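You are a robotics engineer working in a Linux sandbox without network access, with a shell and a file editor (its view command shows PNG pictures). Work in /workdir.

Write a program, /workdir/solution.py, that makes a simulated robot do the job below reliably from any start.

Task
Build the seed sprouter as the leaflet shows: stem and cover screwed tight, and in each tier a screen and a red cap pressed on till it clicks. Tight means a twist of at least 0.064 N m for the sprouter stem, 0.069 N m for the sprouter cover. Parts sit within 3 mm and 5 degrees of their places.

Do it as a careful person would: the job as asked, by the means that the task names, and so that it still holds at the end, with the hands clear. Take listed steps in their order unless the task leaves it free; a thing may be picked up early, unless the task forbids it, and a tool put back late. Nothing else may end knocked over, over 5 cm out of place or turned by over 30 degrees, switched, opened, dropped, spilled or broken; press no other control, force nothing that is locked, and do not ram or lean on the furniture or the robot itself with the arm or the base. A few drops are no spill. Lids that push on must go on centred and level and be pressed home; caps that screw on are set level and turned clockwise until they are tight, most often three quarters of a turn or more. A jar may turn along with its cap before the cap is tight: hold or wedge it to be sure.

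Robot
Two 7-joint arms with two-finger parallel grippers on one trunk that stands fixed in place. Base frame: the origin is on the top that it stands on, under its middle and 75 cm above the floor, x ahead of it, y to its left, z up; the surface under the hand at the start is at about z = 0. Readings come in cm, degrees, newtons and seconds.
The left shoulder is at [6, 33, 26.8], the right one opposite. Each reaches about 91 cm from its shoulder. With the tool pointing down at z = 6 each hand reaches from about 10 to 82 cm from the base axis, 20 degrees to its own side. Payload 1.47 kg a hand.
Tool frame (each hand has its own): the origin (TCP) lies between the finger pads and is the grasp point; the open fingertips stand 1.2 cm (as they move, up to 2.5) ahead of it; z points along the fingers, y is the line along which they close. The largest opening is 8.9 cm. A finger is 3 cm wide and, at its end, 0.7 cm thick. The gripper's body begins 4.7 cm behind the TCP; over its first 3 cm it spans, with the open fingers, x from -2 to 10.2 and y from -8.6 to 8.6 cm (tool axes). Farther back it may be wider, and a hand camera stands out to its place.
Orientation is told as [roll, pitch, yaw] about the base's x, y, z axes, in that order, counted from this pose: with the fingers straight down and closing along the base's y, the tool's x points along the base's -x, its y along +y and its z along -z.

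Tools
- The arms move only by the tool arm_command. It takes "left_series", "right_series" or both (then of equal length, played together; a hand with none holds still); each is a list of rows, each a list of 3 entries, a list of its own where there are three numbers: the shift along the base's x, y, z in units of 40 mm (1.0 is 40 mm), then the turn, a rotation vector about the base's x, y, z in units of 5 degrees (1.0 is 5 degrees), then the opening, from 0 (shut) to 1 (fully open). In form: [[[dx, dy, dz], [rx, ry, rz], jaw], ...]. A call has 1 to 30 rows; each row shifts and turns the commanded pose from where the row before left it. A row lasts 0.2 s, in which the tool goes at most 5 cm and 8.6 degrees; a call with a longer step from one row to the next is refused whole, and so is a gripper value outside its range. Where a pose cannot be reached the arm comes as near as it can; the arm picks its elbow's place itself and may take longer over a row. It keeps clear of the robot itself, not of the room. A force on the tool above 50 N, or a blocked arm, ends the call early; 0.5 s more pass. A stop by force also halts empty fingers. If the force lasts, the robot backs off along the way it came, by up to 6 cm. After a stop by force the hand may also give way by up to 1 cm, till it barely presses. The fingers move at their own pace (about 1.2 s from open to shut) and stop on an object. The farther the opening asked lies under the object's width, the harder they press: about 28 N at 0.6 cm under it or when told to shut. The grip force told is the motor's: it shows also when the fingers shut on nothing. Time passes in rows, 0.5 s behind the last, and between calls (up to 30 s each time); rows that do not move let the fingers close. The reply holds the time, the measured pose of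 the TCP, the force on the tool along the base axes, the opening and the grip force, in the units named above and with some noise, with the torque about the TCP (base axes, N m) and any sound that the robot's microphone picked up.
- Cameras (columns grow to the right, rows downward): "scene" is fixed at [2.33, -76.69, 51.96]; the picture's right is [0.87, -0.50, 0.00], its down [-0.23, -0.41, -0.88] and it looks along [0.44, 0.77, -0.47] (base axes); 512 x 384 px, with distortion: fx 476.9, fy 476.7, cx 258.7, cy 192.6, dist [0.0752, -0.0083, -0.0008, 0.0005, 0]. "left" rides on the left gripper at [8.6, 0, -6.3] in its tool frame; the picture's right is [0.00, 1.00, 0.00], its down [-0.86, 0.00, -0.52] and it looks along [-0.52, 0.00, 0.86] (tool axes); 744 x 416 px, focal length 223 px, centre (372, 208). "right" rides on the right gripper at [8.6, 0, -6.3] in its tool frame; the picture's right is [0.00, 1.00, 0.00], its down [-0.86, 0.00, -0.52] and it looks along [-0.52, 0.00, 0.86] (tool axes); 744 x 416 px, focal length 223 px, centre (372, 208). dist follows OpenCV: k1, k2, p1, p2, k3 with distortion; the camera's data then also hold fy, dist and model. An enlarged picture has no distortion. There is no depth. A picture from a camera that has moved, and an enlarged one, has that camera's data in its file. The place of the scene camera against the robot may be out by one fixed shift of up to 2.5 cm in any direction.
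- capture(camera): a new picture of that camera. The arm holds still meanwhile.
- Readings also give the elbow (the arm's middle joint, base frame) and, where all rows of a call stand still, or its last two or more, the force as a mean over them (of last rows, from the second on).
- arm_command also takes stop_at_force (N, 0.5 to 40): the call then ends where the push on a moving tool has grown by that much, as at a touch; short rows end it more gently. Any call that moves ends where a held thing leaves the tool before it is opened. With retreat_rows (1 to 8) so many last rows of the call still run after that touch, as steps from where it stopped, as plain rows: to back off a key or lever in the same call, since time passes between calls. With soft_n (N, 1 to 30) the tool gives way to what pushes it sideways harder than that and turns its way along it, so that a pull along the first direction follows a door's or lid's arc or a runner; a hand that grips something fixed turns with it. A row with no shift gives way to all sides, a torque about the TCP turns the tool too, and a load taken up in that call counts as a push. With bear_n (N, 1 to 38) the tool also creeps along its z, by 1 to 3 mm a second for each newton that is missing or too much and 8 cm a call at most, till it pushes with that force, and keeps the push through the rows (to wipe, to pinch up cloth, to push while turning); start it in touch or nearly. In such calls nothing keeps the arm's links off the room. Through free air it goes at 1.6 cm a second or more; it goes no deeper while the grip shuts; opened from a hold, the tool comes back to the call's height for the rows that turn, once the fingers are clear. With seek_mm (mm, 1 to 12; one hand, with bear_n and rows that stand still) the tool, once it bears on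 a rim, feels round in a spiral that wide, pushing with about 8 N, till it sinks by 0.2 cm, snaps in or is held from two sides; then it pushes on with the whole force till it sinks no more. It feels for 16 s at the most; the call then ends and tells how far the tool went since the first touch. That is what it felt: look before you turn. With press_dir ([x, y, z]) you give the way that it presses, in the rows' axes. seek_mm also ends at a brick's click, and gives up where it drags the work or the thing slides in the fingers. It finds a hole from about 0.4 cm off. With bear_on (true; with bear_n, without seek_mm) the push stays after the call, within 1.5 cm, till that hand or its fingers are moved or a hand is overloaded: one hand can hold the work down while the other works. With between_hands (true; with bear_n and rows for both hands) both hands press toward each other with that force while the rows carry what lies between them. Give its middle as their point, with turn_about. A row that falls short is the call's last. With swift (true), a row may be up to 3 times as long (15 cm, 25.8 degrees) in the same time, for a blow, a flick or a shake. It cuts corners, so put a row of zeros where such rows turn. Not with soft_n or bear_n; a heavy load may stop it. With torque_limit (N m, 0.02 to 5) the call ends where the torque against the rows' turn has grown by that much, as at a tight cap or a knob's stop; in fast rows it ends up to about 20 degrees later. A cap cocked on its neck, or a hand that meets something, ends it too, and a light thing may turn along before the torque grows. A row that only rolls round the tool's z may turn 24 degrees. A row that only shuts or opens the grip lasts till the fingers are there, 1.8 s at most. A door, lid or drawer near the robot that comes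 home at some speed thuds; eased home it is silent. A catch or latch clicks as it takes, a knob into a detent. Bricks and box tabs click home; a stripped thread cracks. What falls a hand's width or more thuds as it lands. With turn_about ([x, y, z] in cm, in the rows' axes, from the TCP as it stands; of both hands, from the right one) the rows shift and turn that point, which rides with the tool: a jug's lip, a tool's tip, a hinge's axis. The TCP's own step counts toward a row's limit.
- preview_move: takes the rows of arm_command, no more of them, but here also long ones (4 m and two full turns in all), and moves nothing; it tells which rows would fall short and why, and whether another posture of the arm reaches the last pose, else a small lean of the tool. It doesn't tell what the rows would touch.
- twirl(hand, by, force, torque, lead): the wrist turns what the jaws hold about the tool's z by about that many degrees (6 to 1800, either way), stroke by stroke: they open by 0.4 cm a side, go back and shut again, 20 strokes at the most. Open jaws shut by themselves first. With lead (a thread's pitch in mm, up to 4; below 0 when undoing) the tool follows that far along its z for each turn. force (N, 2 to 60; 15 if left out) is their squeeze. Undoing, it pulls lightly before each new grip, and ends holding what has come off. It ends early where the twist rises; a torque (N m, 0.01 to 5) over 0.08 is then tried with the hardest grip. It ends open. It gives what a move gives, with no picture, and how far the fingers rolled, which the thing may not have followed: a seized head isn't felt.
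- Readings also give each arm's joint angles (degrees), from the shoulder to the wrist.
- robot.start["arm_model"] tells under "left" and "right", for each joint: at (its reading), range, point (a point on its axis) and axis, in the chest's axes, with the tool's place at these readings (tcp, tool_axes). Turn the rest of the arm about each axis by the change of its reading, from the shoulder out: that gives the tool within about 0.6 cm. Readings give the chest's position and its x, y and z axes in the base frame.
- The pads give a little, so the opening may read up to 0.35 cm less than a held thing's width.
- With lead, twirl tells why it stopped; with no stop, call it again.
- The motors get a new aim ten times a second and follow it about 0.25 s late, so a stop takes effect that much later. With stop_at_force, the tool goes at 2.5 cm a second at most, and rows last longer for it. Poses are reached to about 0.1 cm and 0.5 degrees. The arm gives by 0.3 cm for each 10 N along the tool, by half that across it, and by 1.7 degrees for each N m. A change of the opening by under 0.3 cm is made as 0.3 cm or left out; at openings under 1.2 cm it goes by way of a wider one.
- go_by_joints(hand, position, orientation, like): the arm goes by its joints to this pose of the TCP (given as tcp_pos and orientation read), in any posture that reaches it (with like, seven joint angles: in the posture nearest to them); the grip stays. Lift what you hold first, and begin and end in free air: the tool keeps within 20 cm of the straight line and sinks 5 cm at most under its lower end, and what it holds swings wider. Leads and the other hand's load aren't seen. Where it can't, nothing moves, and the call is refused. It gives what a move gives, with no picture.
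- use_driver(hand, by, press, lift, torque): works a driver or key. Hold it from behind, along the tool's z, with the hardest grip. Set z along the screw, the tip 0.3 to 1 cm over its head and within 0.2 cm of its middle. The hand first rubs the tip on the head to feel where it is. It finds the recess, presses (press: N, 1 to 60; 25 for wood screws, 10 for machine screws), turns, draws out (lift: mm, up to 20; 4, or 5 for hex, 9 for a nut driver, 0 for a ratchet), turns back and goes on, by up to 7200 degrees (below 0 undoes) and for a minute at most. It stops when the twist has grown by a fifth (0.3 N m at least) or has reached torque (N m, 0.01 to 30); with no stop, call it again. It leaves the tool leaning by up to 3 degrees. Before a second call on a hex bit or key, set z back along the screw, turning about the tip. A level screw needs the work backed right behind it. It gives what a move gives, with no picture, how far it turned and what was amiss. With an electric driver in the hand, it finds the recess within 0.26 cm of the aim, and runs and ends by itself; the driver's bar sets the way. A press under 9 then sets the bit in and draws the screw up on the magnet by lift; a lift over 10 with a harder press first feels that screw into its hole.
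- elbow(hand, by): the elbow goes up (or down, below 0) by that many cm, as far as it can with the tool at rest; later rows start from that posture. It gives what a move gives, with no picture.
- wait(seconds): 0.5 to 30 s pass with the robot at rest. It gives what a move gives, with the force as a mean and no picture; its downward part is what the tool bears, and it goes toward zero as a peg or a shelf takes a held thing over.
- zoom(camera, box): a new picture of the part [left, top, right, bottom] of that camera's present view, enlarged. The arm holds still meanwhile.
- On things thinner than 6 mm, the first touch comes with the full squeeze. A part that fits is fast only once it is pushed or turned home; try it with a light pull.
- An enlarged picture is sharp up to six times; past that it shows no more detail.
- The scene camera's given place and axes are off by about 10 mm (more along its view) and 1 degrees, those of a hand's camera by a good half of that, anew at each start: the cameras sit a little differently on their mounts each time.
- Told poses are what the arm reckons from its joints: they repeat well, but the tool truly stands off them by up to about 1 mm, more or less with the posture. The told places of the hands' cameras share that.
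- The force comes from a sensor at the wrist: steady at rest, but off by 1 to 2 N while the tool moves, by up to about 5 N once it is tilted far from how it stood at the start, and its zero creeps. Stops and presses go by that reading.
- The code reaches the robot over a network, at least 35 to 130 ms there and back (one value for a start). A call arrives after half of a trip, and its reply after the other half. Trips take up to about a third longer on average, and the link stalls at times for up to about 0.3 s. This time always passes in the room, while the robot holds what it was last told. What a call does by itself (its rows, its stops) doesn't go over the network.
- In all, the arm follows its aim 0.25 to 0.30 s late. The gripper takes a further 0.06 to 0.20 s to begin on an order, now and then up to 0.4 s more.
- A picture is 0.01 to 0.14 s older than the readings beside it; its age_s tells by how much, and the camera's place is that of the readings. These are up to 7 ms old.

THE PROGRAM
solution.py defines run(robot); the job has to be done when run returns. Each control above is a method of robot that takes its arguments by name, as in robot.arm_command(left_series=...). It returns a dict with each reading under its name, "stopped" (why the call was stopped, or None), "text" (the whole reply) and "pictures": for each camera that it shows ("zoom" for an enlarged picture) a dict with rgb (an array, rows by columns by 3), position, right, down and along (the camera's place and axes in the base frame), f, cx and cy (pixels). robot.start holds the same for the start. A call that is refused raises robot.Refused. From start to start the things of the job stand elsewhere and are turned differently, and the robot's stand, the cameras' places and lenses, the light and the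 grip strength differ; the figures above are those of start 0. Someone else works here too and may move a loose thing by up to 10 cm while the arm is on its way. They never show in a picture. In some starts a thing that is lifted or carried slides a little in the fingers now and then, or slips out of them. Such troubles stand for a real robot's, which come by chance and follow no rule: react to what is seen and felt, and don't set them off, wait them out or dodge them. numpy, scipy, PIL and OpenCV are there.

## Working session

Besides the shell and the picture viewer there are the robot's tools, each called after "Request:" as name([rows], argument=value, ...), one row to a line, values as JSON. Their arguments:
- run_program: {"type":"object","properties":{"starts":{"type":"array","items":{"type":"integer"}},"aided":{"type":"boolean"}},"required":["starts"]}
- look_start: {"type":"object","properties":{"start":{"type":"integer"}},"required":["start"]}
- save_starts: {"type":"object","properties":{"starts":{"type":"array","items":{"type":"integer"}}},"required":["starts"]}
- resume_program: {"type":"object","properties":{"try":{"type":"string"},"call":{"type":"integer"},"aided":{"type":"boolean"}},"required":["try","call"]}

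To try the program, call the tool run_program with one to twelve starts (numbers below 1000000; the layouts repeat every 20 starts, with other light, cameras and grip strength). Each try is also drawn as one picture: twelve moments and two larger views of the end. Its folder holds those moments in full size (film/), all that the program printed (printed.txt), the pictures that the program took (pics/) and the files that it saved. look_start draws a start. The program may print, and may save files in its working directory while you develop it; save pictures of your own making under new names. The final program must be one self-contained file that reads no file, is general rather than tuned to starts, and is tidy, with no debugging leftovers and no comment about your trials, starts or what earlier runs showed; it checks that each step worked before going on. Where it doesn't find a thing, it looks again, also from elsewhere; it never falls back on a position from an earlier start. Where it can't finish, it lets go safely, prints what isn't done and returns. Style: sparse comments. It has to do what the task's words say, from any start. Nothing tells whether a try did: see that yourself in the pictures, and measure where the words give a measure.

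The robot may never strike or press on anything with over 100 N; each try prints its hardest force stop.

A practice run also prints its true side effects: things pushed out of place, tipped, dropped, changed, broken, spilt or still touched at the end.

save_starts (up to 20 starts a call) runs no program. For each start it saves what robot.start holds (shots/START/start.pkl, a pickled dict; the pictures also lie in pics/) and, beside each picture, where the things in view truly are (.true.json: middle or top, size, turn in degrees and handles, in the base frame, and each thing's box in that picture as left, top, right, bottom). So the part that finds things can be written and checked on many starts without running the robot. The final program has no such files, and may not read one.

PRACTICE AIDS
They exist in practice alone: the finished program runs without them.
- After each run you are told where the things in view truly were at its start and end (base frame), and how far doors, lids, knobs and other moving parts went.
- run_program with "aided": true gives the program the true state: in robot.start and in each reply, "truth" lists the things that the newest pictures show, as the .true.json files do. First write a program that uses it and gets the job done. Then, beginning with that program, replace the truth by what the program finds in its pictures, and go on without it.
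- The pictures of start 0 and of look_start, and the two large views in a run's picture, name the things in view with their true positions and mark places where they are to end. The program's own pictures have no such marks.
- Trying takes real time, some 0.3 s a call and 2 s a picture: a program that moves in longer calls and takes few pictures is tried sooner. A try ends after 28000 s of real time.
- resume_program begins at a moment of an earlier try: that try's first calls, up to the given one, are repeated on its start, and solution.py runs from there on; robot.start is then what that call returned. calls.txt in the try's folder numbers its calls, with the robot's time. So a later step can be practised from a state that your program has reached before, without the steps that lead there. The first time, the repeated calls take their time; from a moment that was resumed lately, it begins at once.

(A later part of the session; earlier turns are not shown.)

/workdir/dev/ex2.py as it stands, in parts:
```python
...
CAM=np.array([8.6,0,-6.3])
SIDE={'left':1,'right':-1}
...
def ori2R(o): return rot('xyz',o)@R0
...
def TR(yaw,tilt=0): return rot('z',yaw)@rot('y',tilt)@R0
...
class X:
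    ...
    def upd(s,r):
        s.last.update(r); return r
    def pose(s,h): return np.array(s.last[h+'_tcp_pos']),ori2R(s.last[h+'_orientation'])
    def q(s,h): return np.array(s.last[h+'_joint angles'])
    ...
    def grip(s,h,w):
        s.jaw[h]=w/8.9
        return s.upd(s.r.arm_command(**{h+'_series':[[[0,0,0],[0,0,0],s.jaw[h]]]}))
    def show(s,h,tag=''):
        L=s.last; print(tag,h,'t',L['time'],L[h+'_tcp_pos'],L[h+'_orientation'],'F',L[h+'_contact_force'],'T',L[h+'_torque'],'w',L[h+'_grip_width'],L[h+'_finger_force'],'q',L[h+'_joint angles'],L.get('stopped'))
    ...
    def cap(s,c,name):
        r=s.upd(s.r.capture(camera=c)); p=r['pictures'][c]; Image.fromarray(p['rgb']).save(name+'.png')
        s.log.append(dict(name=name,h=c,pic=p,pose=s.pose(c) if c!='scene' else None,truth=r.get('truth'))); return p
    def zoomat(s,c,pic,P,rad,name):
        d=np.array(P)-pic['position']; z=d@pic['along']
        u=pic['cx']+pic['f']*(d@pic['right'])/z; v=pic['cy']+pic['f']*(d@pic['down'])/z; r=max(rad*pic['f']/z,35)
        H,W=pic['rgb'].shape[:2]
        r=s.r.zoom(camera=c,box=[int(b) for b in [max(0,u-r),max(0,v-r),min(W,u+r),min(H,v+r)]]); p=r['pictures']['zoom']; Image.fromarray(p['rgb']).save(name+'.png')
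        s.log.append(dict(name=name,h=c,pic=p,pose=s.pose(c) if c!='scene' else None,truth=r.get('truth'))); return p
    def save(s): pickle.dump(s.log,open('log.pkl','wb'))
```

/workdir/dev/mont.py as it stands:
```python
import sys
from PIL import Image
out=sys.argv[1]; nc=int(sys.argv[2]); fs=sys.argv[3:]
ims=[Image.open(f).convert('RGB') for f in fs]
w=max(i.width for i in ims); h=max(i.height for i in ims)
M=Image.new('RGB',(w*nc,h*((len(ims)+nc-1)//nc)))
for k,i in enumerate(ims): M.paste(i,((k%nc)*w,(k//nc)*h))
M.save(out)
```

```bash
cd /workdir; head -45 runs/005_start0/printed.txt | cut -c1-900
```

```text
time: 2.8
left_tcp_pos: [27.94, 54.99, 35.03]
left_orientation: [0.2, -0.1, -90.1]
left_contact_force: [0.2, 0.1, 0.2]
left_torque: [-0.01, 0.02, -0.01]
left_grip_width: 8.87
left_finger_force: 0.0
left_joint angles: [-44.3, -32.4, -0.6, 126.4, -0.1, 85.9, 45.0]
left_elbow: [-2.1, 25.2, 54.3]
right_tcp_pos: [38.86, -5.21, 35.12]
right_orientation: [0.0, 0.0, -0.1]
right_contact_force: [-0.1, 0.0, 0.1]
right_torque: [0.0, -0.01, 0.0]
right_grip_width: 8.87
right_finger_force: 0.0
right_joint angles: [36.8, -9.4, 3.1, 106.8, 0.5, 82.5, -140.1]
right_elbow: [6.21, -32.5, 56.59]
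chest position: [-0.0, -0.01, 26.82]
chest axes: [[1.0, 0.0001, 0.0], [-0.0001, 1.0, 0.0], [0.0, 0.0, 1.0]]
 right t 5.3 [36.03, -10.04, 33.0] [-0.1, 0.0, -90.0] F [-0.1, 0.3, 0.0] T [-0.05, -0.02, 0.0] w 8.87 0.1 q [43.1, -19.6, -4.8, 119.8, -1.6, 79.9, -51.1] None
{'stopped': None, 'text': 'right hand would fall short: row 4 (row 4: joint 4 at its end (1 is at the shoulder); short by 4.5 cm and 0.0 degrees; no clear posture reaches the last pose from here; it does with the tool turned by [0.0, 30.0, 0.0] degrees about the base axes)', 'right hand would fall short': 'row 4 (row 4: joint 4 at its end (1 is at the shoulder); short by 4.5 cm and 0.0 degrees; no clear posture reaches the last pose from here; it does with the tool turned by [0.0, 30.0, 0.0] degrees about the base axes)', 'pictures': {}}
every row is in reach
0 right t 7.2 [34.96, -3.85, 25.15] [0.0, 30.8, -90.2] F [-0.2, 0.3, 0.0] T [-0.04, -0.06, -0.02] w 8.87 0.1 q [50.6, -25.6, -14.3, 145.0, 26.7, 43.8, -70.0] None
1 right t 10.5 [34.98, 5.88, 20.59] [0.2, 0.1, -89.8] F [0.0, 0.0, -0.1] T [0.0, 0.0, 0.0] w 8.87 0.1 q [51.3, 4.0, 2.1, 116.0, -0.3, 59.8, -36.6] None
2 right t 15.4 [24.63, 3.9, 15.41] [-0.2, -24.7, -20.1] F [0.3, -0.1, 0.6] T [0.04, 0.05, 0.0] w 8.87 0.0 q [60.4, -3.1, 13.9, 135.2, -30.0, 54.1, -66.4] None
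3 right t 19.3 [35.3, -0.24, 21.56] [0.2, 19.7, -29.9] F [-0.3, 0.7, -0.1] T [-0.09, -0.02, 0.01] w 8.87 0.1 q [48.2, -0.1, -9.0, 119.5, 19.8, 68.8, -119.4] None
4 right t 25.6 [38.1, 1.87, 23.28] [0.0, 9.9, -150.1] F [0.1, -0.1, 0.3] T [0.02, -0.01, 0.0] w 8.87 0.1 q [45.6, -5.9, 2.9, 125.4, -3.7, 51.1, 20.7] None
5 right t 28.9 [38.14, -1.8, 23.23] [-0.2, 10.1, 149.8] F [0.2, 0.1, 0.3] T [-0.01, 0.01, -0.01] w 8.87 0.1 q [40.9, -5.9, 7.5, 123.6, -10.5, 60.4, 83.6] None
6 right t 32.5 [34.96, 4.0, 23.09] [0.3, 31.3, 90.5] F [0.7, 0.1, -0.6] T [-0.04, 0.12, -0.06] w 8.87 0.0 q [51.8, 22.7, 10.4, 87.1, -18.1, 98.7, 153.7] None
7 right t 35.2 [34.96, -11.81, 19.83] [-0.1, -15.1, 89.6] F [-0.1, 0.5, 0.3] T [-0.09, -0.03, -0.01] w 8.87 0.0 q [37.8, -25.8, -7.8, 149.3, 12.6, 48.9, 113.3] None
0 right t 45.0 [47.48, 11.54, 12.63] [0.0, 30.9, -90.1] F [-0.2, 0.5, 0.2] T [-0.08, -0.07, -0.02] w 8.87 0.1 q [32.5, 23.0, 11.2, 112.3, 39.3, 29.4, -80.0] None
1 right t 48.3 [46.58, 17.05, 13.13] [-0.2, 0.1, -60.3] F [0.0, 0.1, 0.2] T [-0.01, -0.01, 0.0] w 8.87 0.1 q [50.4, 39.6, 0.8, 76.6, -0.4, 63.9, -68.6] None
2 right t 51.9 [42.17, 16.45, 11.89] [0.0, -19.8, -9.7] F [0.3, -0.4, 0.4] T [0.07, 0.03, 0.01] w 8.87 0.1 q [58.8, 29.2, 0.3, 98.7, -25.6, 47.6, -94.6] None
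0.02 right t 55.8 [35.97, -0.03, 28.01] [0.2, -0.2, -59.8] F [0.3, 0.3, 0.2] T [-0.05, 0.03, -0.01] w 8.87 0.1 q [49.7, -6.3, -1.7, 115.3, -0.4, 70.8, -72.1] None
0.02 right t 56.6 [35.97, -0.03, 28.0] [0.2, -0.2, -59.8] F [0.2, 0.2, 0.1] T [-0.04, 0.02, -0.01] w 8.87 0.1 q [49.7, -6.3, -1.7, 115.3, -0.4, 70.8, -72.1] None
0.05 right t 57.4 [35.97, -0.03, 28.0] [0.2, -0.2, -59.8] F [0.1, 0.3, 0.2] T [-0.04, 0.01, -0.01] w 8.87 0.0 q [49.7, -6.3, -1.7, 115.3, -0.4, 70.8, -72.1] None
0.05 right t 58.1 [36.08, -0.06, 27.99] [0.2, -0.2, -59.8] F [0.1, 0.2, 0.4] T [-0.04, 0.0, 0.0] w 8.87 0.2 q [49.6, -6.3, -1.8, 115.3, -0.4, 70.8, -72.2] None
-0.02 right t 58.9 [36.07, -0.06, 27.99] [0.2, -0.2, -59.8] F [-0.1, 0.2, 0.3] T [-0.03, -0.02, 0.0] w 8.87 0.1 q [49.6, -6.3, -1.8, 115.3, -0.4, 70.8, -72.2] None
-0.05 right t 59.7 [36.07, -0.06, 27.99] [0.2, -0.2, -59.8] F [-0.1, 0.1, 0.4] T [-0.02, -0.03, 0.0] w 8.87 0.0 q [49.6, -6.3, -1.8, 115.3, -0.4, 70.8, -72.2] None
-0.1 right t 60.5 [35.98, -0.01, 28.0] [0.2, -0.2, -59.8] F [0.0, 0.3, 0.3] T [-0.05, -0.02, 0.0] w 8.87 0.1 q [49.7, -6.3, -1.7, 115.3, -0.4, 70.8, -72.1] None
 right t 62.1 [35.99, -0.01, 28.0] [0.2, -0.2, -59.8] F [-0.1, 0.4, 0.2] T [-0.06, -0.02, 0.0] w 8.87 0.0 q [49.6, -6.3, -1.7, 115.3, -0.4, 70.8, -72.1] None
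```

```bash
cd /workdir; cat > dev/ba.py <<'E'
import pickle,sys,cv2,numpy as np,time
from scipy.spatial.transform import Rotation as Rot
from scipy.optimize import least_squares
def camR(p): 
    M=np.array([p['right'],p['down'],p['along']]).T
    u,_,vt=np.linalg.svd(M); return u@vt
def corr(p,d):
    R=camR(p); return np.array(p['position'])+R@d[:3], R@Rot.from_rotvec(d[3:],degrees=True).as_matrix()
def calib(pics,verbose=True):
    sift=cv2.SIFT_create(3000,contrastThreshold=0.02,enable_precise_upscale=True)
    F=[]
    for p in pics:
        g=cv2.cvtColor(p['rgb'],cv2.COLOR_RGB2GRAY)
        k,d=sift.detectAndCompute(g,None)
        uv=np.array([a.pt for a in k])+.5
        F.append((np.c_[(uv-[p['cx'],p['cy']])/p['f'],np.ones(len(uv))],d,np.array([a.size for a in k])))
    I=[];J=[];A=[];B=[]
    bf=cv2.BFMatcher()
    for i in range(len(pics)):
        for j in range(i):
            m=[a for a,b in bf.knnMatch(F[i][1],F[j][1],k=2) if a.distance<.75*b.distance and F[i][2][a.queryIdx]<8]
            for a in m: I.append(i);J.append(j);A.append(F[i][0][a.queryIdx]);B.append(F[j][0][a.trainIdx])
    I,J,A,B=map(np.array,(I,J,A,B))
    def res(d,k):
        C=[corr(p,d) for p in pics]; P=np.array([c[0] for c in C]); R=np.array([c[1] for c in C])
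        a=np.einsum('nij,nj->ni',R[I[k]],A[k]); b=np.einsum('nij,nj->ni',R[J[k]],B[k]); t=P[J[k]]-P[I[k]]
        na=np.cross(t,b); nb=np.cross(t,a)
        e=(a*na).sum(1)
        la=np.einsum('nji,nj->ni',R[I[k]],na)[:,:2]; lb=np.einsum('nji,nj->ni',R[J[k]],nb)[:,:2]
        return e/np.sqrt((la**2).sum(1)+(lb**2).sum(1))*223
    d=np.zeros(6); k=np.ones(len(I),bool)
    for th,fs in [(15,3),(4,1),(1.5,.4),(1.2,.3)]:
        k=np.abs(res(d,slice(None)))<th
        r=least_squares(res,d,args=(k,),loss='cauchy',f_scale=fs); d=r.x
        if verbose: print(k.sum(),len(k),d.round(3),np.median(np.abs(r.fun)).round(3))
    return d
if __name__=='__main__':
    L=pickle.load(open(sys.argv[1],'rb'))
    W=[l['pic'] for l in L if l['name'][0]=='w']
    for l in L:
        if l['name'][0]=='w':
            p,R=l['pose']; print((R.T@(l['pic']['position']-p)).round(2),(R.T@l['pic']['along']).round(3),(R.T@l['pic']['right']).round(3))
    d=calib(W)
    for sub in ([0,1,2,3],[4,5,6,7],[0,2,5,7],[1,3,4,6],[8,9,10,1]): print(sub,calib([W[i] for i in sub],False).round(3))
E
python3 dev/ba.py runs/005_start0/log.pkl
```

```text
[ 8.68  0.01 -6.27] [-0.517  0.002  0.856] [ 0.001  1.    -0.002]
[ 8.71  0.05 -6.33] [-0.516  0.001  0.856] [-0.     1.    -0.002]
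[ 8.63  0.08 -6.33] [-0.518  0.     0.855] [-0.  1. -0.]
[ 8.63  0.1  -6.32] [-0.518  0.001  0.856] [ 0.     1.    -0.001]
[ 8.69 -0.08 -6.31] [-0.516  0.001  0.857] [ 0.     1.    -0.001]
[ 8.58 -0.11 -6.3 ] [-0.516  0.     0.857] [0.001 1.    0.   ]
[ 8.54 -0.02 -6.37] [-0.517 -0.002  0.856] [-0.001  1.     0.001]
[ 8.53 -0.02 -6.3 ] [-0.517 -0.001  0.856] [0.001 1.    0.001]
[ 8.72  0.02 -6.26] [-0.517  0.001  0.856] [ 0.001  1.    -0.001]
[ 8.69  0.06 -6.3 ] [-0.518  0.002  0.855] [ 0.001  1.    -0.002]
[ 8.63  0.08 -6.29] [-0.519  0.001  0.855] [ 0.     1.    -0.001]
652 1839 [-0.426  0.036 -0.662  0.507  0.112 -0.325] 0.535
542 1839 [-0.479  0.086 -0.645  0.584  0.156 -0.222] 0.335
489 1839 [-0.48   0.087 -0.634  0.588  0.159 -0.217] 0.278
473 1839 [-0.48   0.087 -0.626  0.591  0.16  -0.222] 0.269
[0, 1, 2, 3] [-0.486 -0.041 -0.117  0.489  0.171  0.177]
[4, 5, 6, 7] [-9.74937410e+04 -5.26749484e+05 -1.50351567e+07 -7.10000000e-02
  4.62000000e-01 -2.42100000e+00]
[0, 2, 5, 7] [-0.824 -0.318 -2.314  0.25   0.422 -0.66 ]
[1, 3, 4, 6] [-0.331 -0.059 -0.472  0.339  0.044 -0.201]
[8, 9, 10, 1] [ 0.101  0.203 -1.007  0.93  -0.913  0.184]
```

```bash
cd /workdir/runs/005_start0; python3 ../../dev/mont.py /tmp/a.png 2 base0.png base2.png tierc0.png tiercc1.png tierc2.png scr0.png
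```

```text
(no output)
```

View /tmp/a.png

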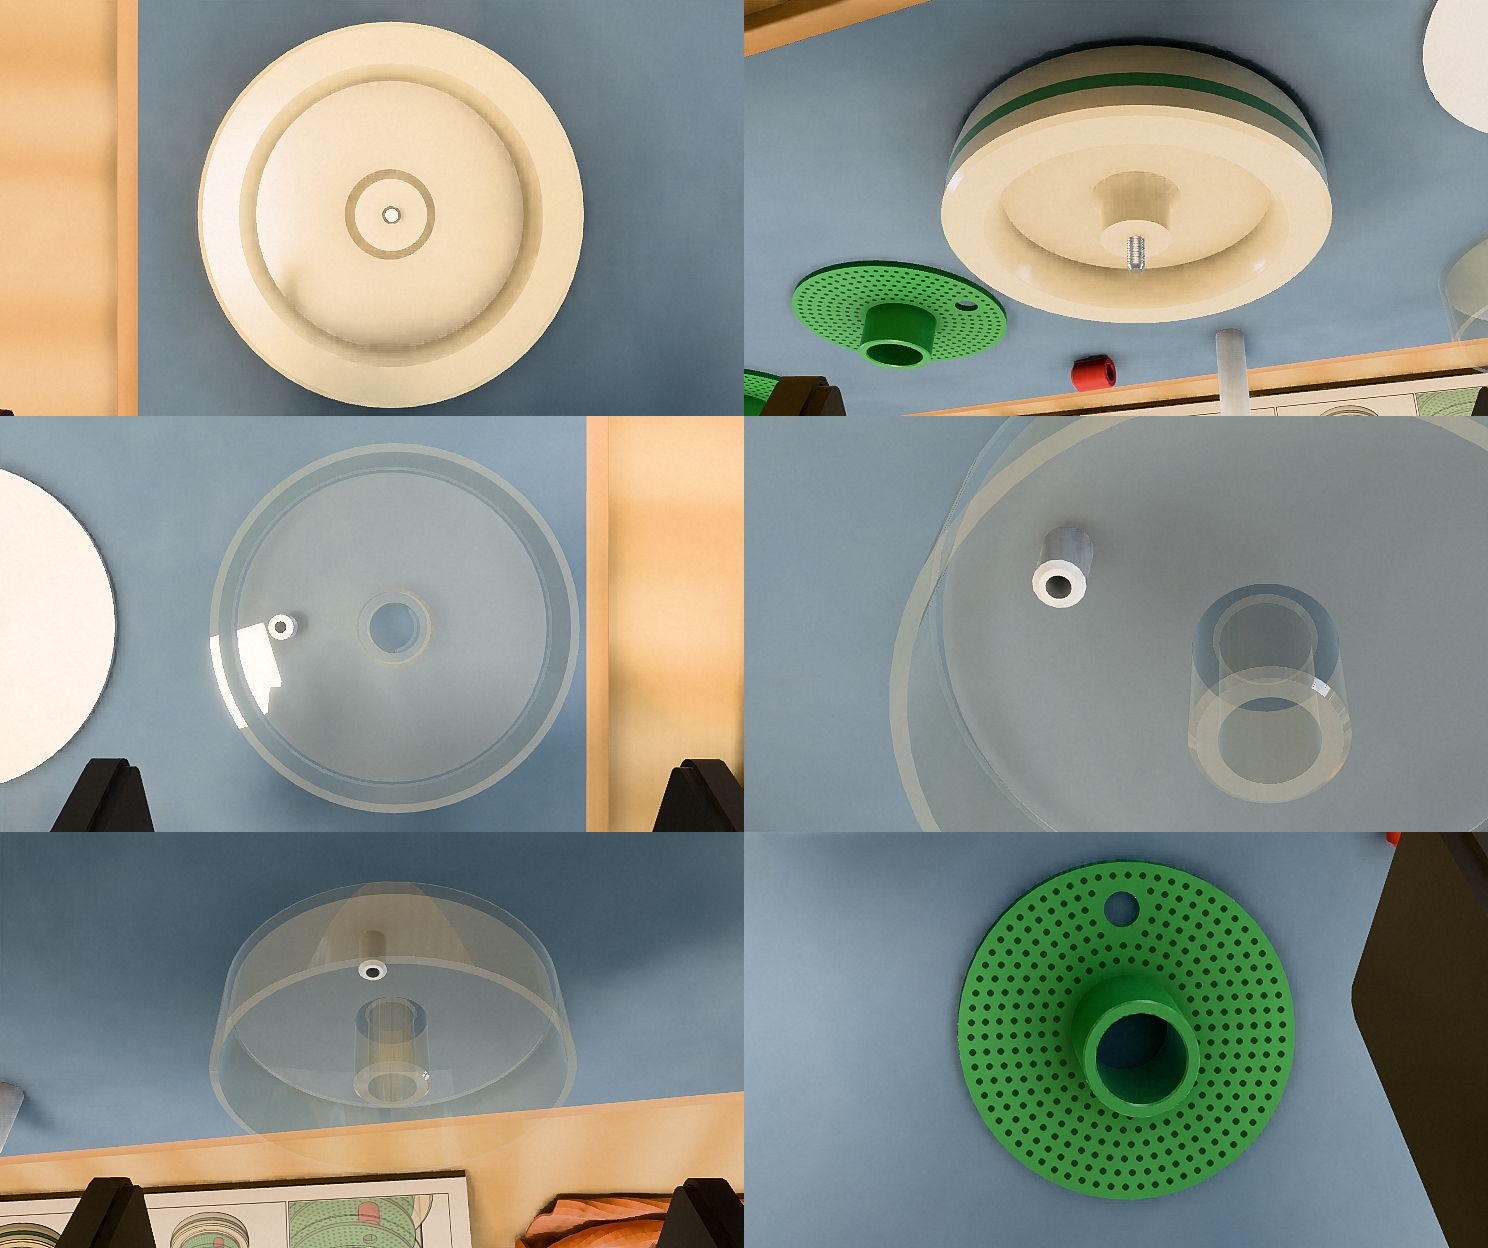

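```bash
cd /workdir; cat > dev/geo.py <<'E'
import pickle,sys,cv2,numpy as np
from scipy.spatial.transform import Rotation as Rot
from scipy.optimize import least_squares
from scipy.ndimage import map_coordinates
sys.path.insert(0,'dev')
from ba import corr
def proj(p,d,P):
    c,R=corr(p,d); q=(P-c)@R
    return q[...,:2]/q[...,2:]*p['f']+[p['cx']-.5,p['cy']-.5]
def grads(p,s=1.0):
    if 'g' not in p:
        I=cv2.GaussianBlur(p['rgb'].astype(np.float32),(0,0),s); p['I']=I
        p['g']=(cv2.Sobel(I,cv2.CV_32F,1,0,ksize=3)/8,cv2.Sobel(I,cv2.CV_32F,0,1,ksize=3)/8)
    return p['g']
def samp(I,uv):
    uv=uv.astype(np.float32); sh=uv.shape[:-1]
    uv=uv.reshape(-1,sh[-1],2)
    return np.stack([map_coordinates(I[...,k],[uv[...,1],uv[...,0]],order=1) for k in range(3)],-1).reshape(sh+(3,))
def circ(C,r,z,th): return C+np.stack([r*np.cos(th),r*np.sin(th),z+0*th],-1)
def acc(pics,d,C,rs,zs):
    th=np.linspace(0,2*np.pi,90,endpoint=False)
    A=np.zeros((len(zs),len(rs)))
    for p in pics:
        gx,gy=grads(p)
        for i,z in enumerate(zs):
            P=circ(C,rs[:,None],z,th[None]+0*rs[:,None]); P2=circ(C,rs[:,None],z,th[None]+0*rs[:,None]+.01)
            a=proj(p,d,P); t=proj(p,d,P2)-a; t/=np.linalg.norm(t,axis=-1,keepdims=True)
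            g=samp(gx,a)*t[...,1:]-samp(gy,a)*t[...,:1]
            g=np.linalg.norm(g,axis=-1); A[i]+=(g/(g+3)).mean(1)
    return A/len(pics)
def edges(p,d,C,r,z,th,W):
    a=proj(p,d,circ(C,r,z,th)); t=proj(p,d,circ(C,r,z,th+.01))-a; t/=np.linalg.norm(t,axis=-1,keepdims=True)
    n=np.c_[t[:,1],-t[:,0]]; s=np.arange(-W,W+.01,.25)
    uv=a[:,None]+n[:,None]*s[None,:,None]; gx,gy=grads(p)
    g=np.linalg.norm(samp(gx,uv)*n[:,None,:1]+samp(gy,uv)*n[:,None,1:],axis=-1)
    k=g.argmax(1); ok=(k>0)&(k<len(s)-1)&(g.max(1)>1.0)
    return ok,a+n*s[k][:,None],n
def facing(p,d,C,th,r):
    c,_=corr(p,d); v=c-C; return (v[0]*np.cos(th)+v[1]*np.sin(th)-r)/np.linalg.norm(v)
def joint(groups,d,Ws,freed=True,freeC=True):
    # groups: list of (pics,C,[ [r,z,mode] ])
    for W in Ws:
        obs=[]
        for gi,(pics,C,cs) in enumerate(groups):
            for p in pics:
                for ci,(r,z,mode) in enumerate(cs):
                    th=np.linspace(0,2*np.pi,int(30+20*r),endpoint=False); f=facing(p,d,C,th,r)
                    th=th[{'all':f>-9,'near':f>.25,'far':f<-.05}[mode]]
                    if len(th)<5: continue
                    ok,uv,n=edges(p,d,C,r,z,th,W); obs.append((gi,ci,p,th[ok],uv[ok],n[ok]))
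        def unpack(x):
            k=6;G=[]
            for pics,C,cs in groups:
                G.append((np.r_[x[k:k+2],C[2]],x[k+2:k+2+2*len(cs)].reshape(-1,2))); k+=2+2*len(cs)
            return x[:6],G
        x0=np.concatenate([d]+[np.r_[C[:2],np.array([c[:2] for c in cs],float).ravel()] for _,C,cs in groups])
        def res(x):
            dd,G=unpack(x)
            if not freed: dd=d
            return np.concatenate([((proj(p,dd,circ(G[gi][0],*G[gi][1][ci],th))-uv)*n).sum(1) for gi,ci,p,th,uv,n in obs]+[(x-x0)*.01])
        r=least_squares(res,x0,loss='cauchy',f_scale=max(.5,W/5),max_nfev=15); dd,G=unpack(r.x)
        if freed: d=dd
        for (pics,C,cs),(Cn,rz) in zip(groups,G):
            C[:]=Cn
            for c,v in zip(cs,rz): c[:2]=[float(a) for a in v]
        print('W',W,'med',np.median(np.abs(r.fun)).round(3),'d',d.round(3))
    for pics,C,cs in groups: print(C.round(3),[(round(c[0],3),round(c[1],3)) for c in cs])
    return d
E
cat > /tmp/t.py <<'E'
import sys; sys.path.insert(0,'dev')
from geo import *
L=pickle.load(open('runs/005_start0/log.pkl','rb'))
g=lambda n:[l['pic'] for l in L if l['name'].rstrip('0123456789')==n]
d=np.array([-0.48,0.087,-0.5,0.55,0.16,-0.1])
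ims=[]
for n,C in [('base',[35,0,.9]),('scr',[42,-14.3,.9]),('cover',[32.5,15.5,.9])]:
    A=acc(g(n),d,np.array(C),np.arange(.1,7,.05),np.arange(-1,5,.05))
    ims.append(cv2.resize((A[::-1]/A.max()*255).astype(np.uint8),None,fx=4,fy=4))
cv2.imwrite('/tmp/a.png',np.hstack(ims))
E
python3 /tmp/t.py
```

```text
(no output)
```

View /tmp/a.png

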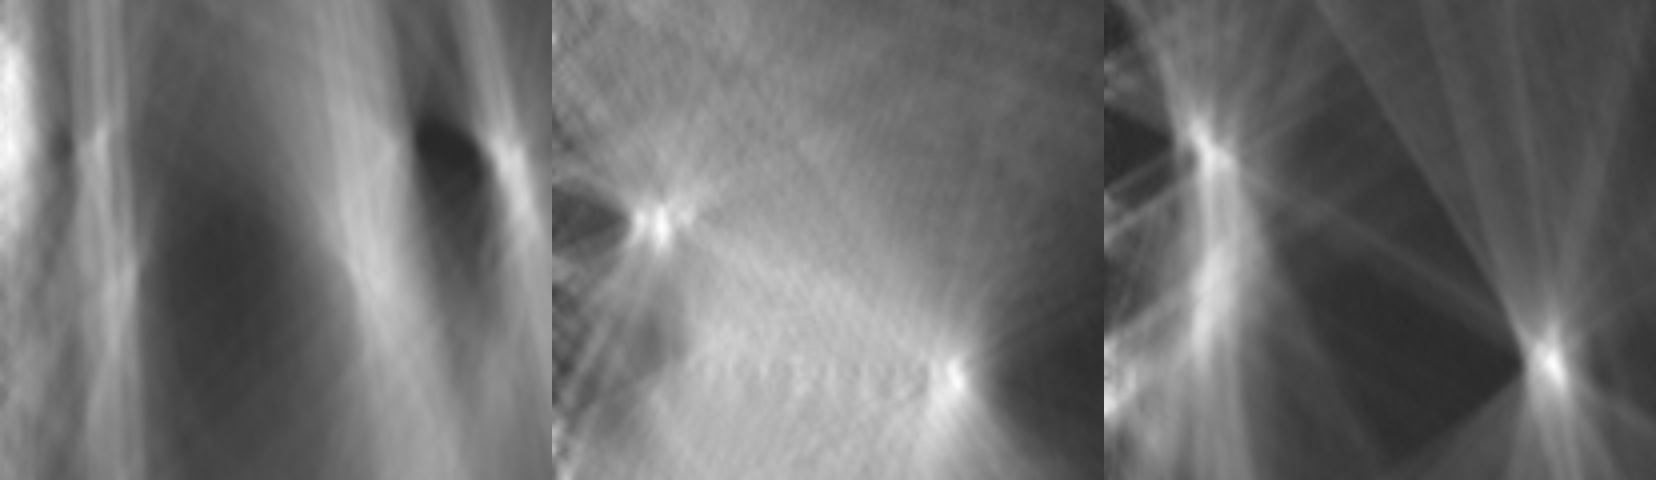

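```bash
cd /workdir; cat > /tmp/t.py <<'E'
import sys; sys.path.insert(0,'dev')
from geo import *
L=pickle.load(open('runs/005_start0/log.pkl','rb'))
g=lambda n:[l['pic'] for l in L if l['name'].rstrip('0123456789')==n]
d=np.array([-0.48,0.087,-0.5,0.55,0.16,-0.1])
G=[(g('base'),np.array([35,0,.9]),[[6.45,2.85,'far']]),(g('scr'),np.array([42,-14.3,.9]),[[5,.25,'far']]),(g('cover'),np.array([32.5,15.5,.9]),[[5.6,.4,'all']])]
d=joint(G,d,[12,8,5,3])
ims=[]
for (pics,C,_) in G:
    A=acc(pics,d,C,np.arange(.1,7,.04),np.arange(-.4,4.6,.04))
    im=cv2.cvtColor(cv2.resize((A[::-1]/A.max()*255).astype(np.uint8),None,fx=4,fy=4),cv2.COLOR_GRAY2BGR)
    for r in range(1,7): cv2.line(im,(int((r-.1)*100+2),0),(int((r-.1)*100+2),500),(0,0,160),1)
    for z in range(5): cv2.line(im,(0,int(498-(z+.4)*100)),(700,int(498-(z+.4)*100)),(0,0,160),1)
    ims.append(im)
A=acc(g('tier')+g('tierc'),d,np.array([47.5,15.5,.9])+G[2][1]-[32.5,15.5,.9],np.arange(.1,7,.04),np.arange(-.4,4.6,.04))
ims.append(cv2.cvtColor(cv2.resize((A[::-1]/A.max()*255).astype(np.uint8),None,fx=4,fy=4),cv2.COLOR_GRAY2BGR))
cv2.imwrite('/tmp/a.png',np.vstack([np.hstack(ims[:2]),np.hstack(ims[2:])]))
pickle.dump((d,[(C,c) for _,C,c in G]),open('/tmp/d.pkl','wb'))
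E
python3 /tmp/t.py
```

```text
W 12 med 0.359 d [-0.615  0.068 -0.55   0.53   0.326 -0.373]
W 8 med 0.289 d [-0.618  0.063 -0.55   0.523  0.332 -0.39 ]
W 5 med 0.279 d [-0.626  0.061 -0.472  0.52   0.348 -0.336]
W 3 med 0.259 d [-0.628  0.061 -0.492  0.522  0.353 -0.341]
[35.127  0.082  0.9  ] [(6.466, 2.891)]
[ 42.135 -14.138   0.9  ] [(4.973, 0.394)]
[32.59  15.507  0.9  ] [(5.583, 0.384)]
```

View /tmp/a.png

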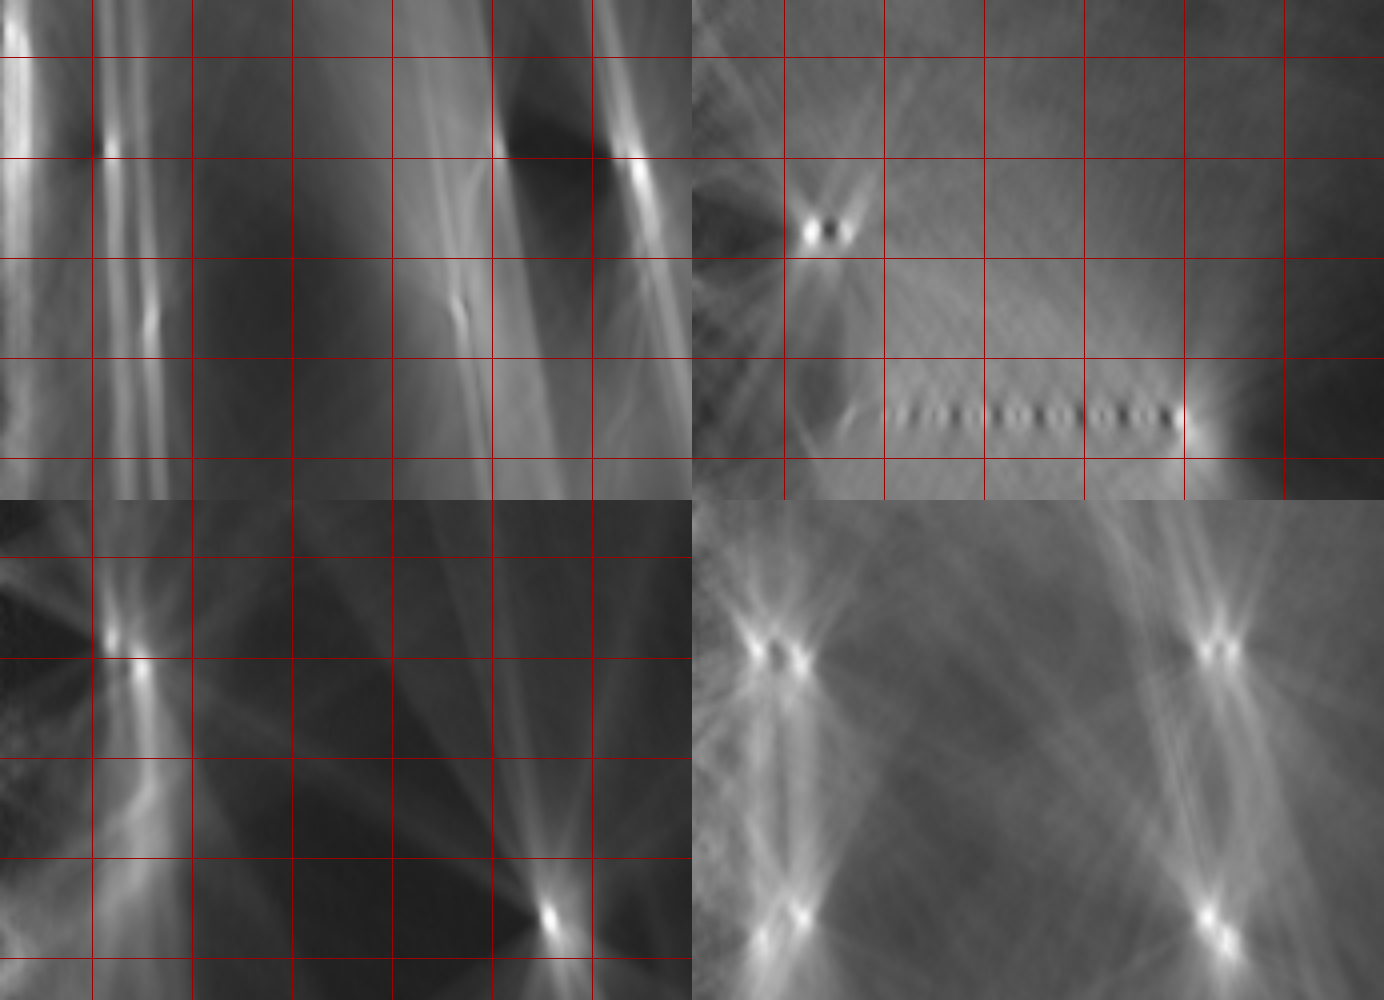

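```bash
cd /workdir; cat > /tmp/t.py <<'E'
import sys; sys.path.insert(0,'dev')
from geo import *
from ex2 import ori2R,CAM
L=pickle.load(open('runs/005_start0/log.pkl','rb'))
for l in L:
    if l['name'][0]=='w':
        p,R=l['pose']; print(l['name'],p,(l['pic']['position']-p-R@CAM).round(2))
for s in range(20):
    d=pickle.load(open(f'shots/{s}/start.pkl','rb'))
    print(s,[(d['pictures'][h]['position']-np.array(d[h+'_tcp_pos'])-ori2R(d[h+'_orientation'])@CAM).round(2) for h in ('left','right')],d['pictures']['left']['f'],d['pictures']['right']['f'], d['pictures']['left']['rgb'].shape)
g=lambda n:[l['pic'] for l in L if l['name'].rstrip('0123456789')==n]
d,_=pickle.load(open('/tmp/d.pkl','rb'))
G=[(g('base'),np.array([35.127,0.082,.9]),[[6.466,2.89,'far'],[5.1,3.08,'all'],[1.2,3.08,'all'],[1.58,1.4,'near'],[4.68,1.45,'far']]),
(g('scr'),np.array([42.135,-14.138,.9]),[[4.97,.39,'far'],[1.28,2.27,'all'],[1.63,2.27,'far']]),
(g('cover'),np.array([32.59,15.507,.9]),[[5.583,.384,'all']]),
(g('tier')+g('tierc'),np.array([47.6,15.55,.9]),[[5.5,3.08,'all'],[5.25,3.08,'all'],[.75,3.08,'all'],[1.2,2.95,'all'],[5.25,.4,'all'],[5.45,.15,'all'],[1.2,.4,'all']])]
d=joint(G,d,[2.5,2.5,2])
pickle.dump((d,[(C,c) for _,C,c in G]),open('/tmp/d.pkl','wb'))
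E
python3 /tmp/t.py
```

```text
w0 [34.96 -3.85 25.15] [0.01 0.09 0.01]
w1 [34.98  5.88 20.59] [0.05 0.11 0.04]
w2 [24.63  3.9  15.41] [-0.01  0.09  0.02]
w3 [35.3  -0.24 21.56] [0.03 0.1  0.03]
w4 [38.1   1.87 23.28] [0.03 0.11 0.03]
w5 [38.14 -1.8  23.23] [ 0.04  0.1  -0.  ]
w6 [34.96  4.   23.09] [0.02 0.08 0.03]
w7 [ 34.96 -11.81  19.83] [0.02 0.06 0.02]
wt0 [47.48 11.54 12.63] [0.02 0.13 0.03]
wt1 [46.58 17.05 13.13] [ 0.01  0.11 -0.  ]
wt2 [42.17 16.45 11.89] [-0.01  0.09 -0.01]
0 [array([-0.04, -0.02, -0.03]), array([-0.01,  0.08,  0.04])] 222.8 222.8 (416, 744, 3)
1 [array([-0.05, -0.  , -0.01]), array([-0.01,  0.08,  0.03])] 222.8 222.8 (416, 744, 3)
2 [array([-0.  ,  0.01, -0.06]), array([-0.13, -0.07,  0.  ])] 222.8 222.8 (416, 744, 3)
3 [array([-0.03, -0.01, -0.05]), array([0.03, 0.06, 0.01])] 222.8 222.8 (416, 744, 3)
4 [array([-0.03,  0.01, -0.03]), array([0.06, 0.01, 0.  ])] 222.8 222.8 (416, 744, 3)
5 [array([ 0.01,  0.  , -0.05]), array([-0.  , -0.07, -0.  ])] 222.8 222.8 (416, 744, 3)
6 [array([-0.05,  0.02, -0.01]), array([0.04, 0.06, 0.03])] 222.8 222.8 (416, 744, 3)
7 [array([-0.01, -0.02, -0.01]), array([-0.02,  0.1 ,  0.  ])] 222.8 222.8 (416, 744, 3)
8 [array([-0.03,  0.01, -0.04]), array([0.04, 0.01, 0.02])] 222.8 222.8 (416, 744, 3)
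9 [array([-0.04, -0.01, -0.04]), array([0.01, 0.05, 0.01])] 222.8 222.8 (416, 744, 3)
10 [array([ 0.02,  0.01, -0.03]), array([-0.07,  0.02,  0.02])] 222.8 222.8 (416, 744, 3)
11 [array([-0.02, -0.02, -0.06]), array([-0.01,  0.1 ,  0.01])] 222.8 222.8 (416, 744, 3)
12 [array([ 0.02,  0.  , -0.04]), array([-0.1 , -0.03, -0.  ])] 222.8 222.8 (416, 744, 3)
13 [array([-0.06, -0.01, -0.04]), array([-0.01,  0.12,  0.03])] 222.8 222.8 (416, 744, 3)
14 [array([-0.04,  0.04,  0.01]), array([ 0.05, -0.04,  0.  ])] 222.8 222.8 (416, 744, 3)
15 [array([-0.04, -0.02, -0.04]), array([ 0.04, -0.06, -0.  ])] 222.8 222.8 (416, 744, 3)
16 [array([-0.05, -0.01, -0.04]), array([0.03, 0.05, 0.02])] 222.8 222.8 (416, 744, 3)
17 [array([-0.01, -0.  , -0.02]), array([-0.11, -0.04,  0.01])] 222.8 222.8 (416, 744, 3)
18 [array([-0.  ,  0.01, -0.06]), array([-0.06, -0.09,  0.04])] 222.8 222.8 (416, 744, 3)
19 [array([-0.03,  0.  , -0.01]), array([0.01, 0.07, 0.03])] 222.8 222.8 (416, 744, 3)
W 2.5 med 0.372 d [-0.6    0.049 -0.579  0.507  0.292 -0.242]
W 2.5 med 0.367 d [-0.597  0.048 -0.588  0.507  0.285 -0.232]
W 2 med 0.275 d [-0.598  0.047 -0.588  0.506  0.285 -0.233]
[35.125  0.081  0.9  ] [(6.49, 2.875), (5.08, 3.064), (1.205, 3.067), (1.601, 1.377), (4.686, 1.469)]
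[ 42.124 -14.203   0.9  ] [(4.983, 0.39), (1.276, 2.236), (1.619, 2.292)]
[32.609 15.564  0.9  ] [(5.601, 0.379)]
[47.606 15.58   0.9  ] [(5.494, 3.096), (5.24, 3.095), (0.754, 3.095), (1.196, 2.965), (5.24, 0.405), (5.484, 0.2), (1.196, 0.407)]
```

```bash
cd /workdir; cat > /tmp/t.py <<'E'
import sys; sys.path.insert(0,'dev')
from geo import *
L=pickle.load(open('runs/005_start0/log.pkl','rb'))
g=lambda n:[l['pic'] for l in L if l['name'].rstrip('0123456789')==n]
d,GG=pickle.load(open('/tmp/d.pkl','rb'))
def back(p,uv,z):
    c,R=corr(p,d); v=R@np.r_[(np.array(uv)-[p['cx'],p['cy']])/p['f'],1]; return c+v*(z-c[2])/v[2]
a=back(g('scr')[0],(378,76),1.28); print(a,a-GG[1][0],np.hypot(*(a-GG[1][0])[:2]))
for z in (1.3,1.5,1.7,1.9): print(z,back(g('tierc')[0],(281,211),.98+z)-GG[3][0],back(g('tierc')[2],(372,140),.98+z)-GG[3][0])
G=[(g('scr'),np.r_[a[:2],.98],[[.55,.3,'all']]),(g('tiercc')+g('tierc'),np.array([44.0,15.58,.98]),[[.18,1.6,'all']])]
joint(G,d,[6,4,2],freed=False)
ims=[]
for pics,C in [(G[1][0],G[1][1]),(g('stem'),np.array([49.6,.08,9.98])),(g('base'),np.r_[GG[0][0][:2],2.98]),(g('cover'),np.r_[GG[2][0][:2],1.98])]:
    A=acc(pics,d,C,np.arange(.02,1.8,.02),np.arange(-.4,2.4,.02))
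    im=cv2.cvtColor(cv2.resize((A[::-1]/A.max()*255).astype(np.uint8),None,fx=4,fy=4),cv2.COLOR_GRAY2BGR)
    for r in np.arange(.5,2,.5): cv2.line(im,(int((r-.02)*200+2),0),(int((r-.02)*200+2),600),(0,0,160),1)
    for z in np.arange(0,2.4,.5): cv2.line(im,(0,int(558-(z+.4)*200)),(700,int(558-(z+.4)*200)),(0,0,160),1)
    ims.append(im)
cv2.imwrite('/tmp/a.png',np.hstack(ims))
E
python3 /tmp/t.py
```

```text
[ 41.97248518 -10.56312373   1.28      ] [-0.15121821  3.6395518   0.38      ] 3.6426918999729843
1.3 [-3.59133566 -0.01076481  1.38      ] [-3.33285786 -0.07712667  1.38      ]
1.5 [-3.56345902 -0.00887645  1.58      ] [-3.52822223 -0.04269172  1.58      ]
1.7 [-3.53558238 -0.00698809  1.78      ] [-3.72358659 -0.00825676  1.78      ]
1.9 [-3.50770575 -0.00509974  1.98      ] [-3.91895096  0.02617819  1.98      ]
W 6 med 0.299 d [-0.598  0.047 -0.588  0.506  0.285 -0.233]
W 4 med 0.275 d [-0.598  0.047 -0.588  0.506  0.285 -0.233]
W 2 med 0.257 d [-0.598  0.047 -0.588  0.506  0.285 -0.233]
[ 41.975 -10.609   0.98 ] [(0.527, 0.31)]
[44.03  15.566  0.98 ] [(0.187, 1.577)]
```

View /tmp/a.png

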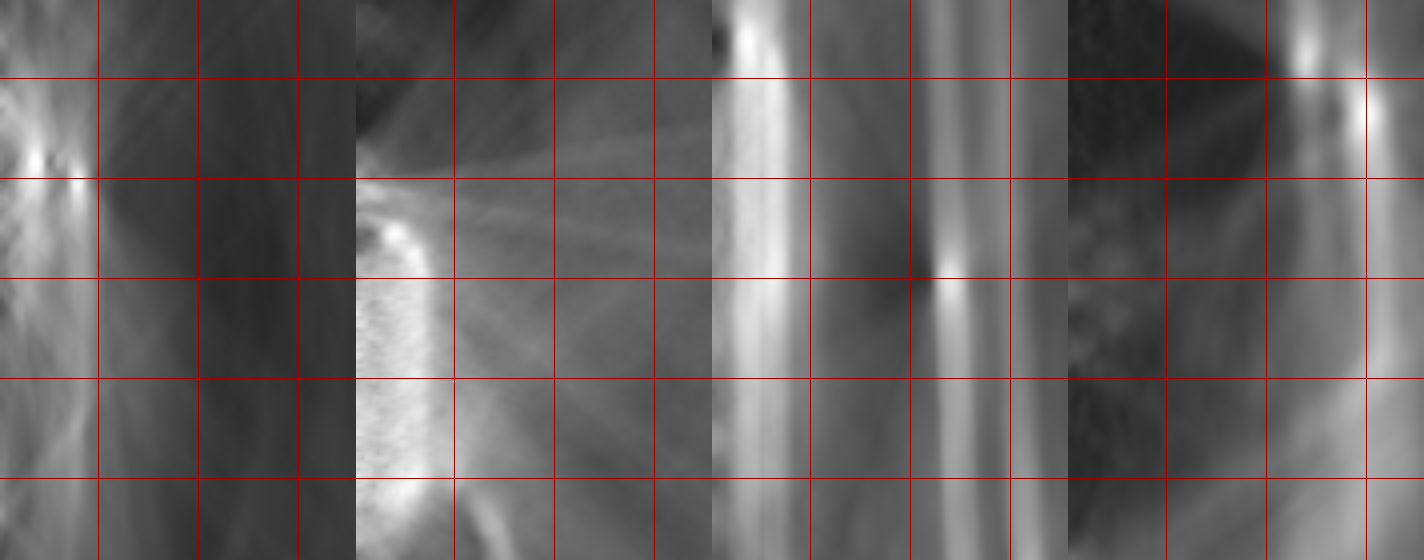

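```bash
cd /workdir; cat > dev/ex3.py <<'E'
class Y(X):
    def __init__(s,robot):
        X.__init__(s,robot); s.cmd={h:X.pose(s,h) for h in SIDE}
        s.jaw={h:min(1.,s.last[h+'_grip_width']/8.87) for h in SIDE}
    def sync(s,h): s.cmd[h]=X.pose(s,h)
    def move(s,h,p,R=None,jaw=None,v=4,w=8,hold=0,**kw):
        if R is None: R=s.cmd[h][1]
        if jaw is not None: s.jaw[h]=jaw
        s.pose=lambda hh: s.cmd[hh]
        rows=s.rows(h,p,R,s.jaw[h],v,w)+[[[0,0,0],[0,0,0],s.jaw[h]]]*hold
        del s.pose
        s.cmd[h]=(np.array(p,float),R)
        while rows:
            r=s.upd(s.r.arm_command(**{h+'_series':rows[:30]},**kw)); rows=rows[30:]
            if r['stopped']: print('STOP',r['stopped']); s.sync(h); break
        if kw.get('bear_n') or kw.get('soft_n'): s.sync(h)
        s.extra(r)
        return r
    def extra(s,r):
        for l in r['text'].split('\n'):
            if not l.startswith(('left_','right_','chest','time','left joints','right joints')): print('   >>',l)
    def canon(s,h,p,yaw):
        r=X.canon(s,h,p,yaw); s.cmd[h]=(np.array(p,float),TR(yaw)); return r
    def rel(s,h,d,**kw): return s.move(h,s.cmd[h][0]+np.array(d,float),**kw)
    def call(s,h,name,**kw):
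        r=s.upd(getattr(s.r,name)(**kw)); s.extra(r); s.sync(h); s.show(h,name); return r
E
cat dev/ex2.py dev/ex3.py > solution.py; cat >> solution.py <<'E'
def run(robot):
    x=Y(robot); h='right'; o=np.array([.1,0,.06])
    x.canon('left',[28,55,35],-90)
    x.canon('right',[40,-5,30],-90)
    x.move(h,o+[49.5,0,18],TR(-90),.4); x.show(h)
    x.move(h,o+[49.5,0,9.0],v=2); x.show(h)
    p=x.cap(h,'pre'); x.zoomat(h,p,[49.5,0,8],4,'prez')
    x.grip(h,0); x.show(h,'grip')
    x.rel(h,[0,0,7],v=2); x.show(h,'up')
    p=x.cap(h,'held'); x.zoomat(h,p,[49.5,0,12],6,'heldz')
    x.move(h,o+[35,0,16]); x.show(h)
    x.move(h,o+[35,0,13.6],v=1); x.show(h)
    p=x.cap(h,'over'); x.zoomat(h,p,[35,0,5],2,'overz')
    x.move(h,o+[35,0,11.9],v=.1,stop_at_force=4); x.show(h,'down')
    x.call(h,'wait',seconds=.5)
    p=x.cap(h,'on'); x.zoomat(h,p,[35,0,5],2,'onz')
    x.call(h,'twirl',hand=h,by=1800,lead=1.0,torque=.08)
    p=x.cap(h,'tw'); x.zoomat(h,p,[35,0,5],2,'twz')
    x.save()
E
```

```text
(no output)
```

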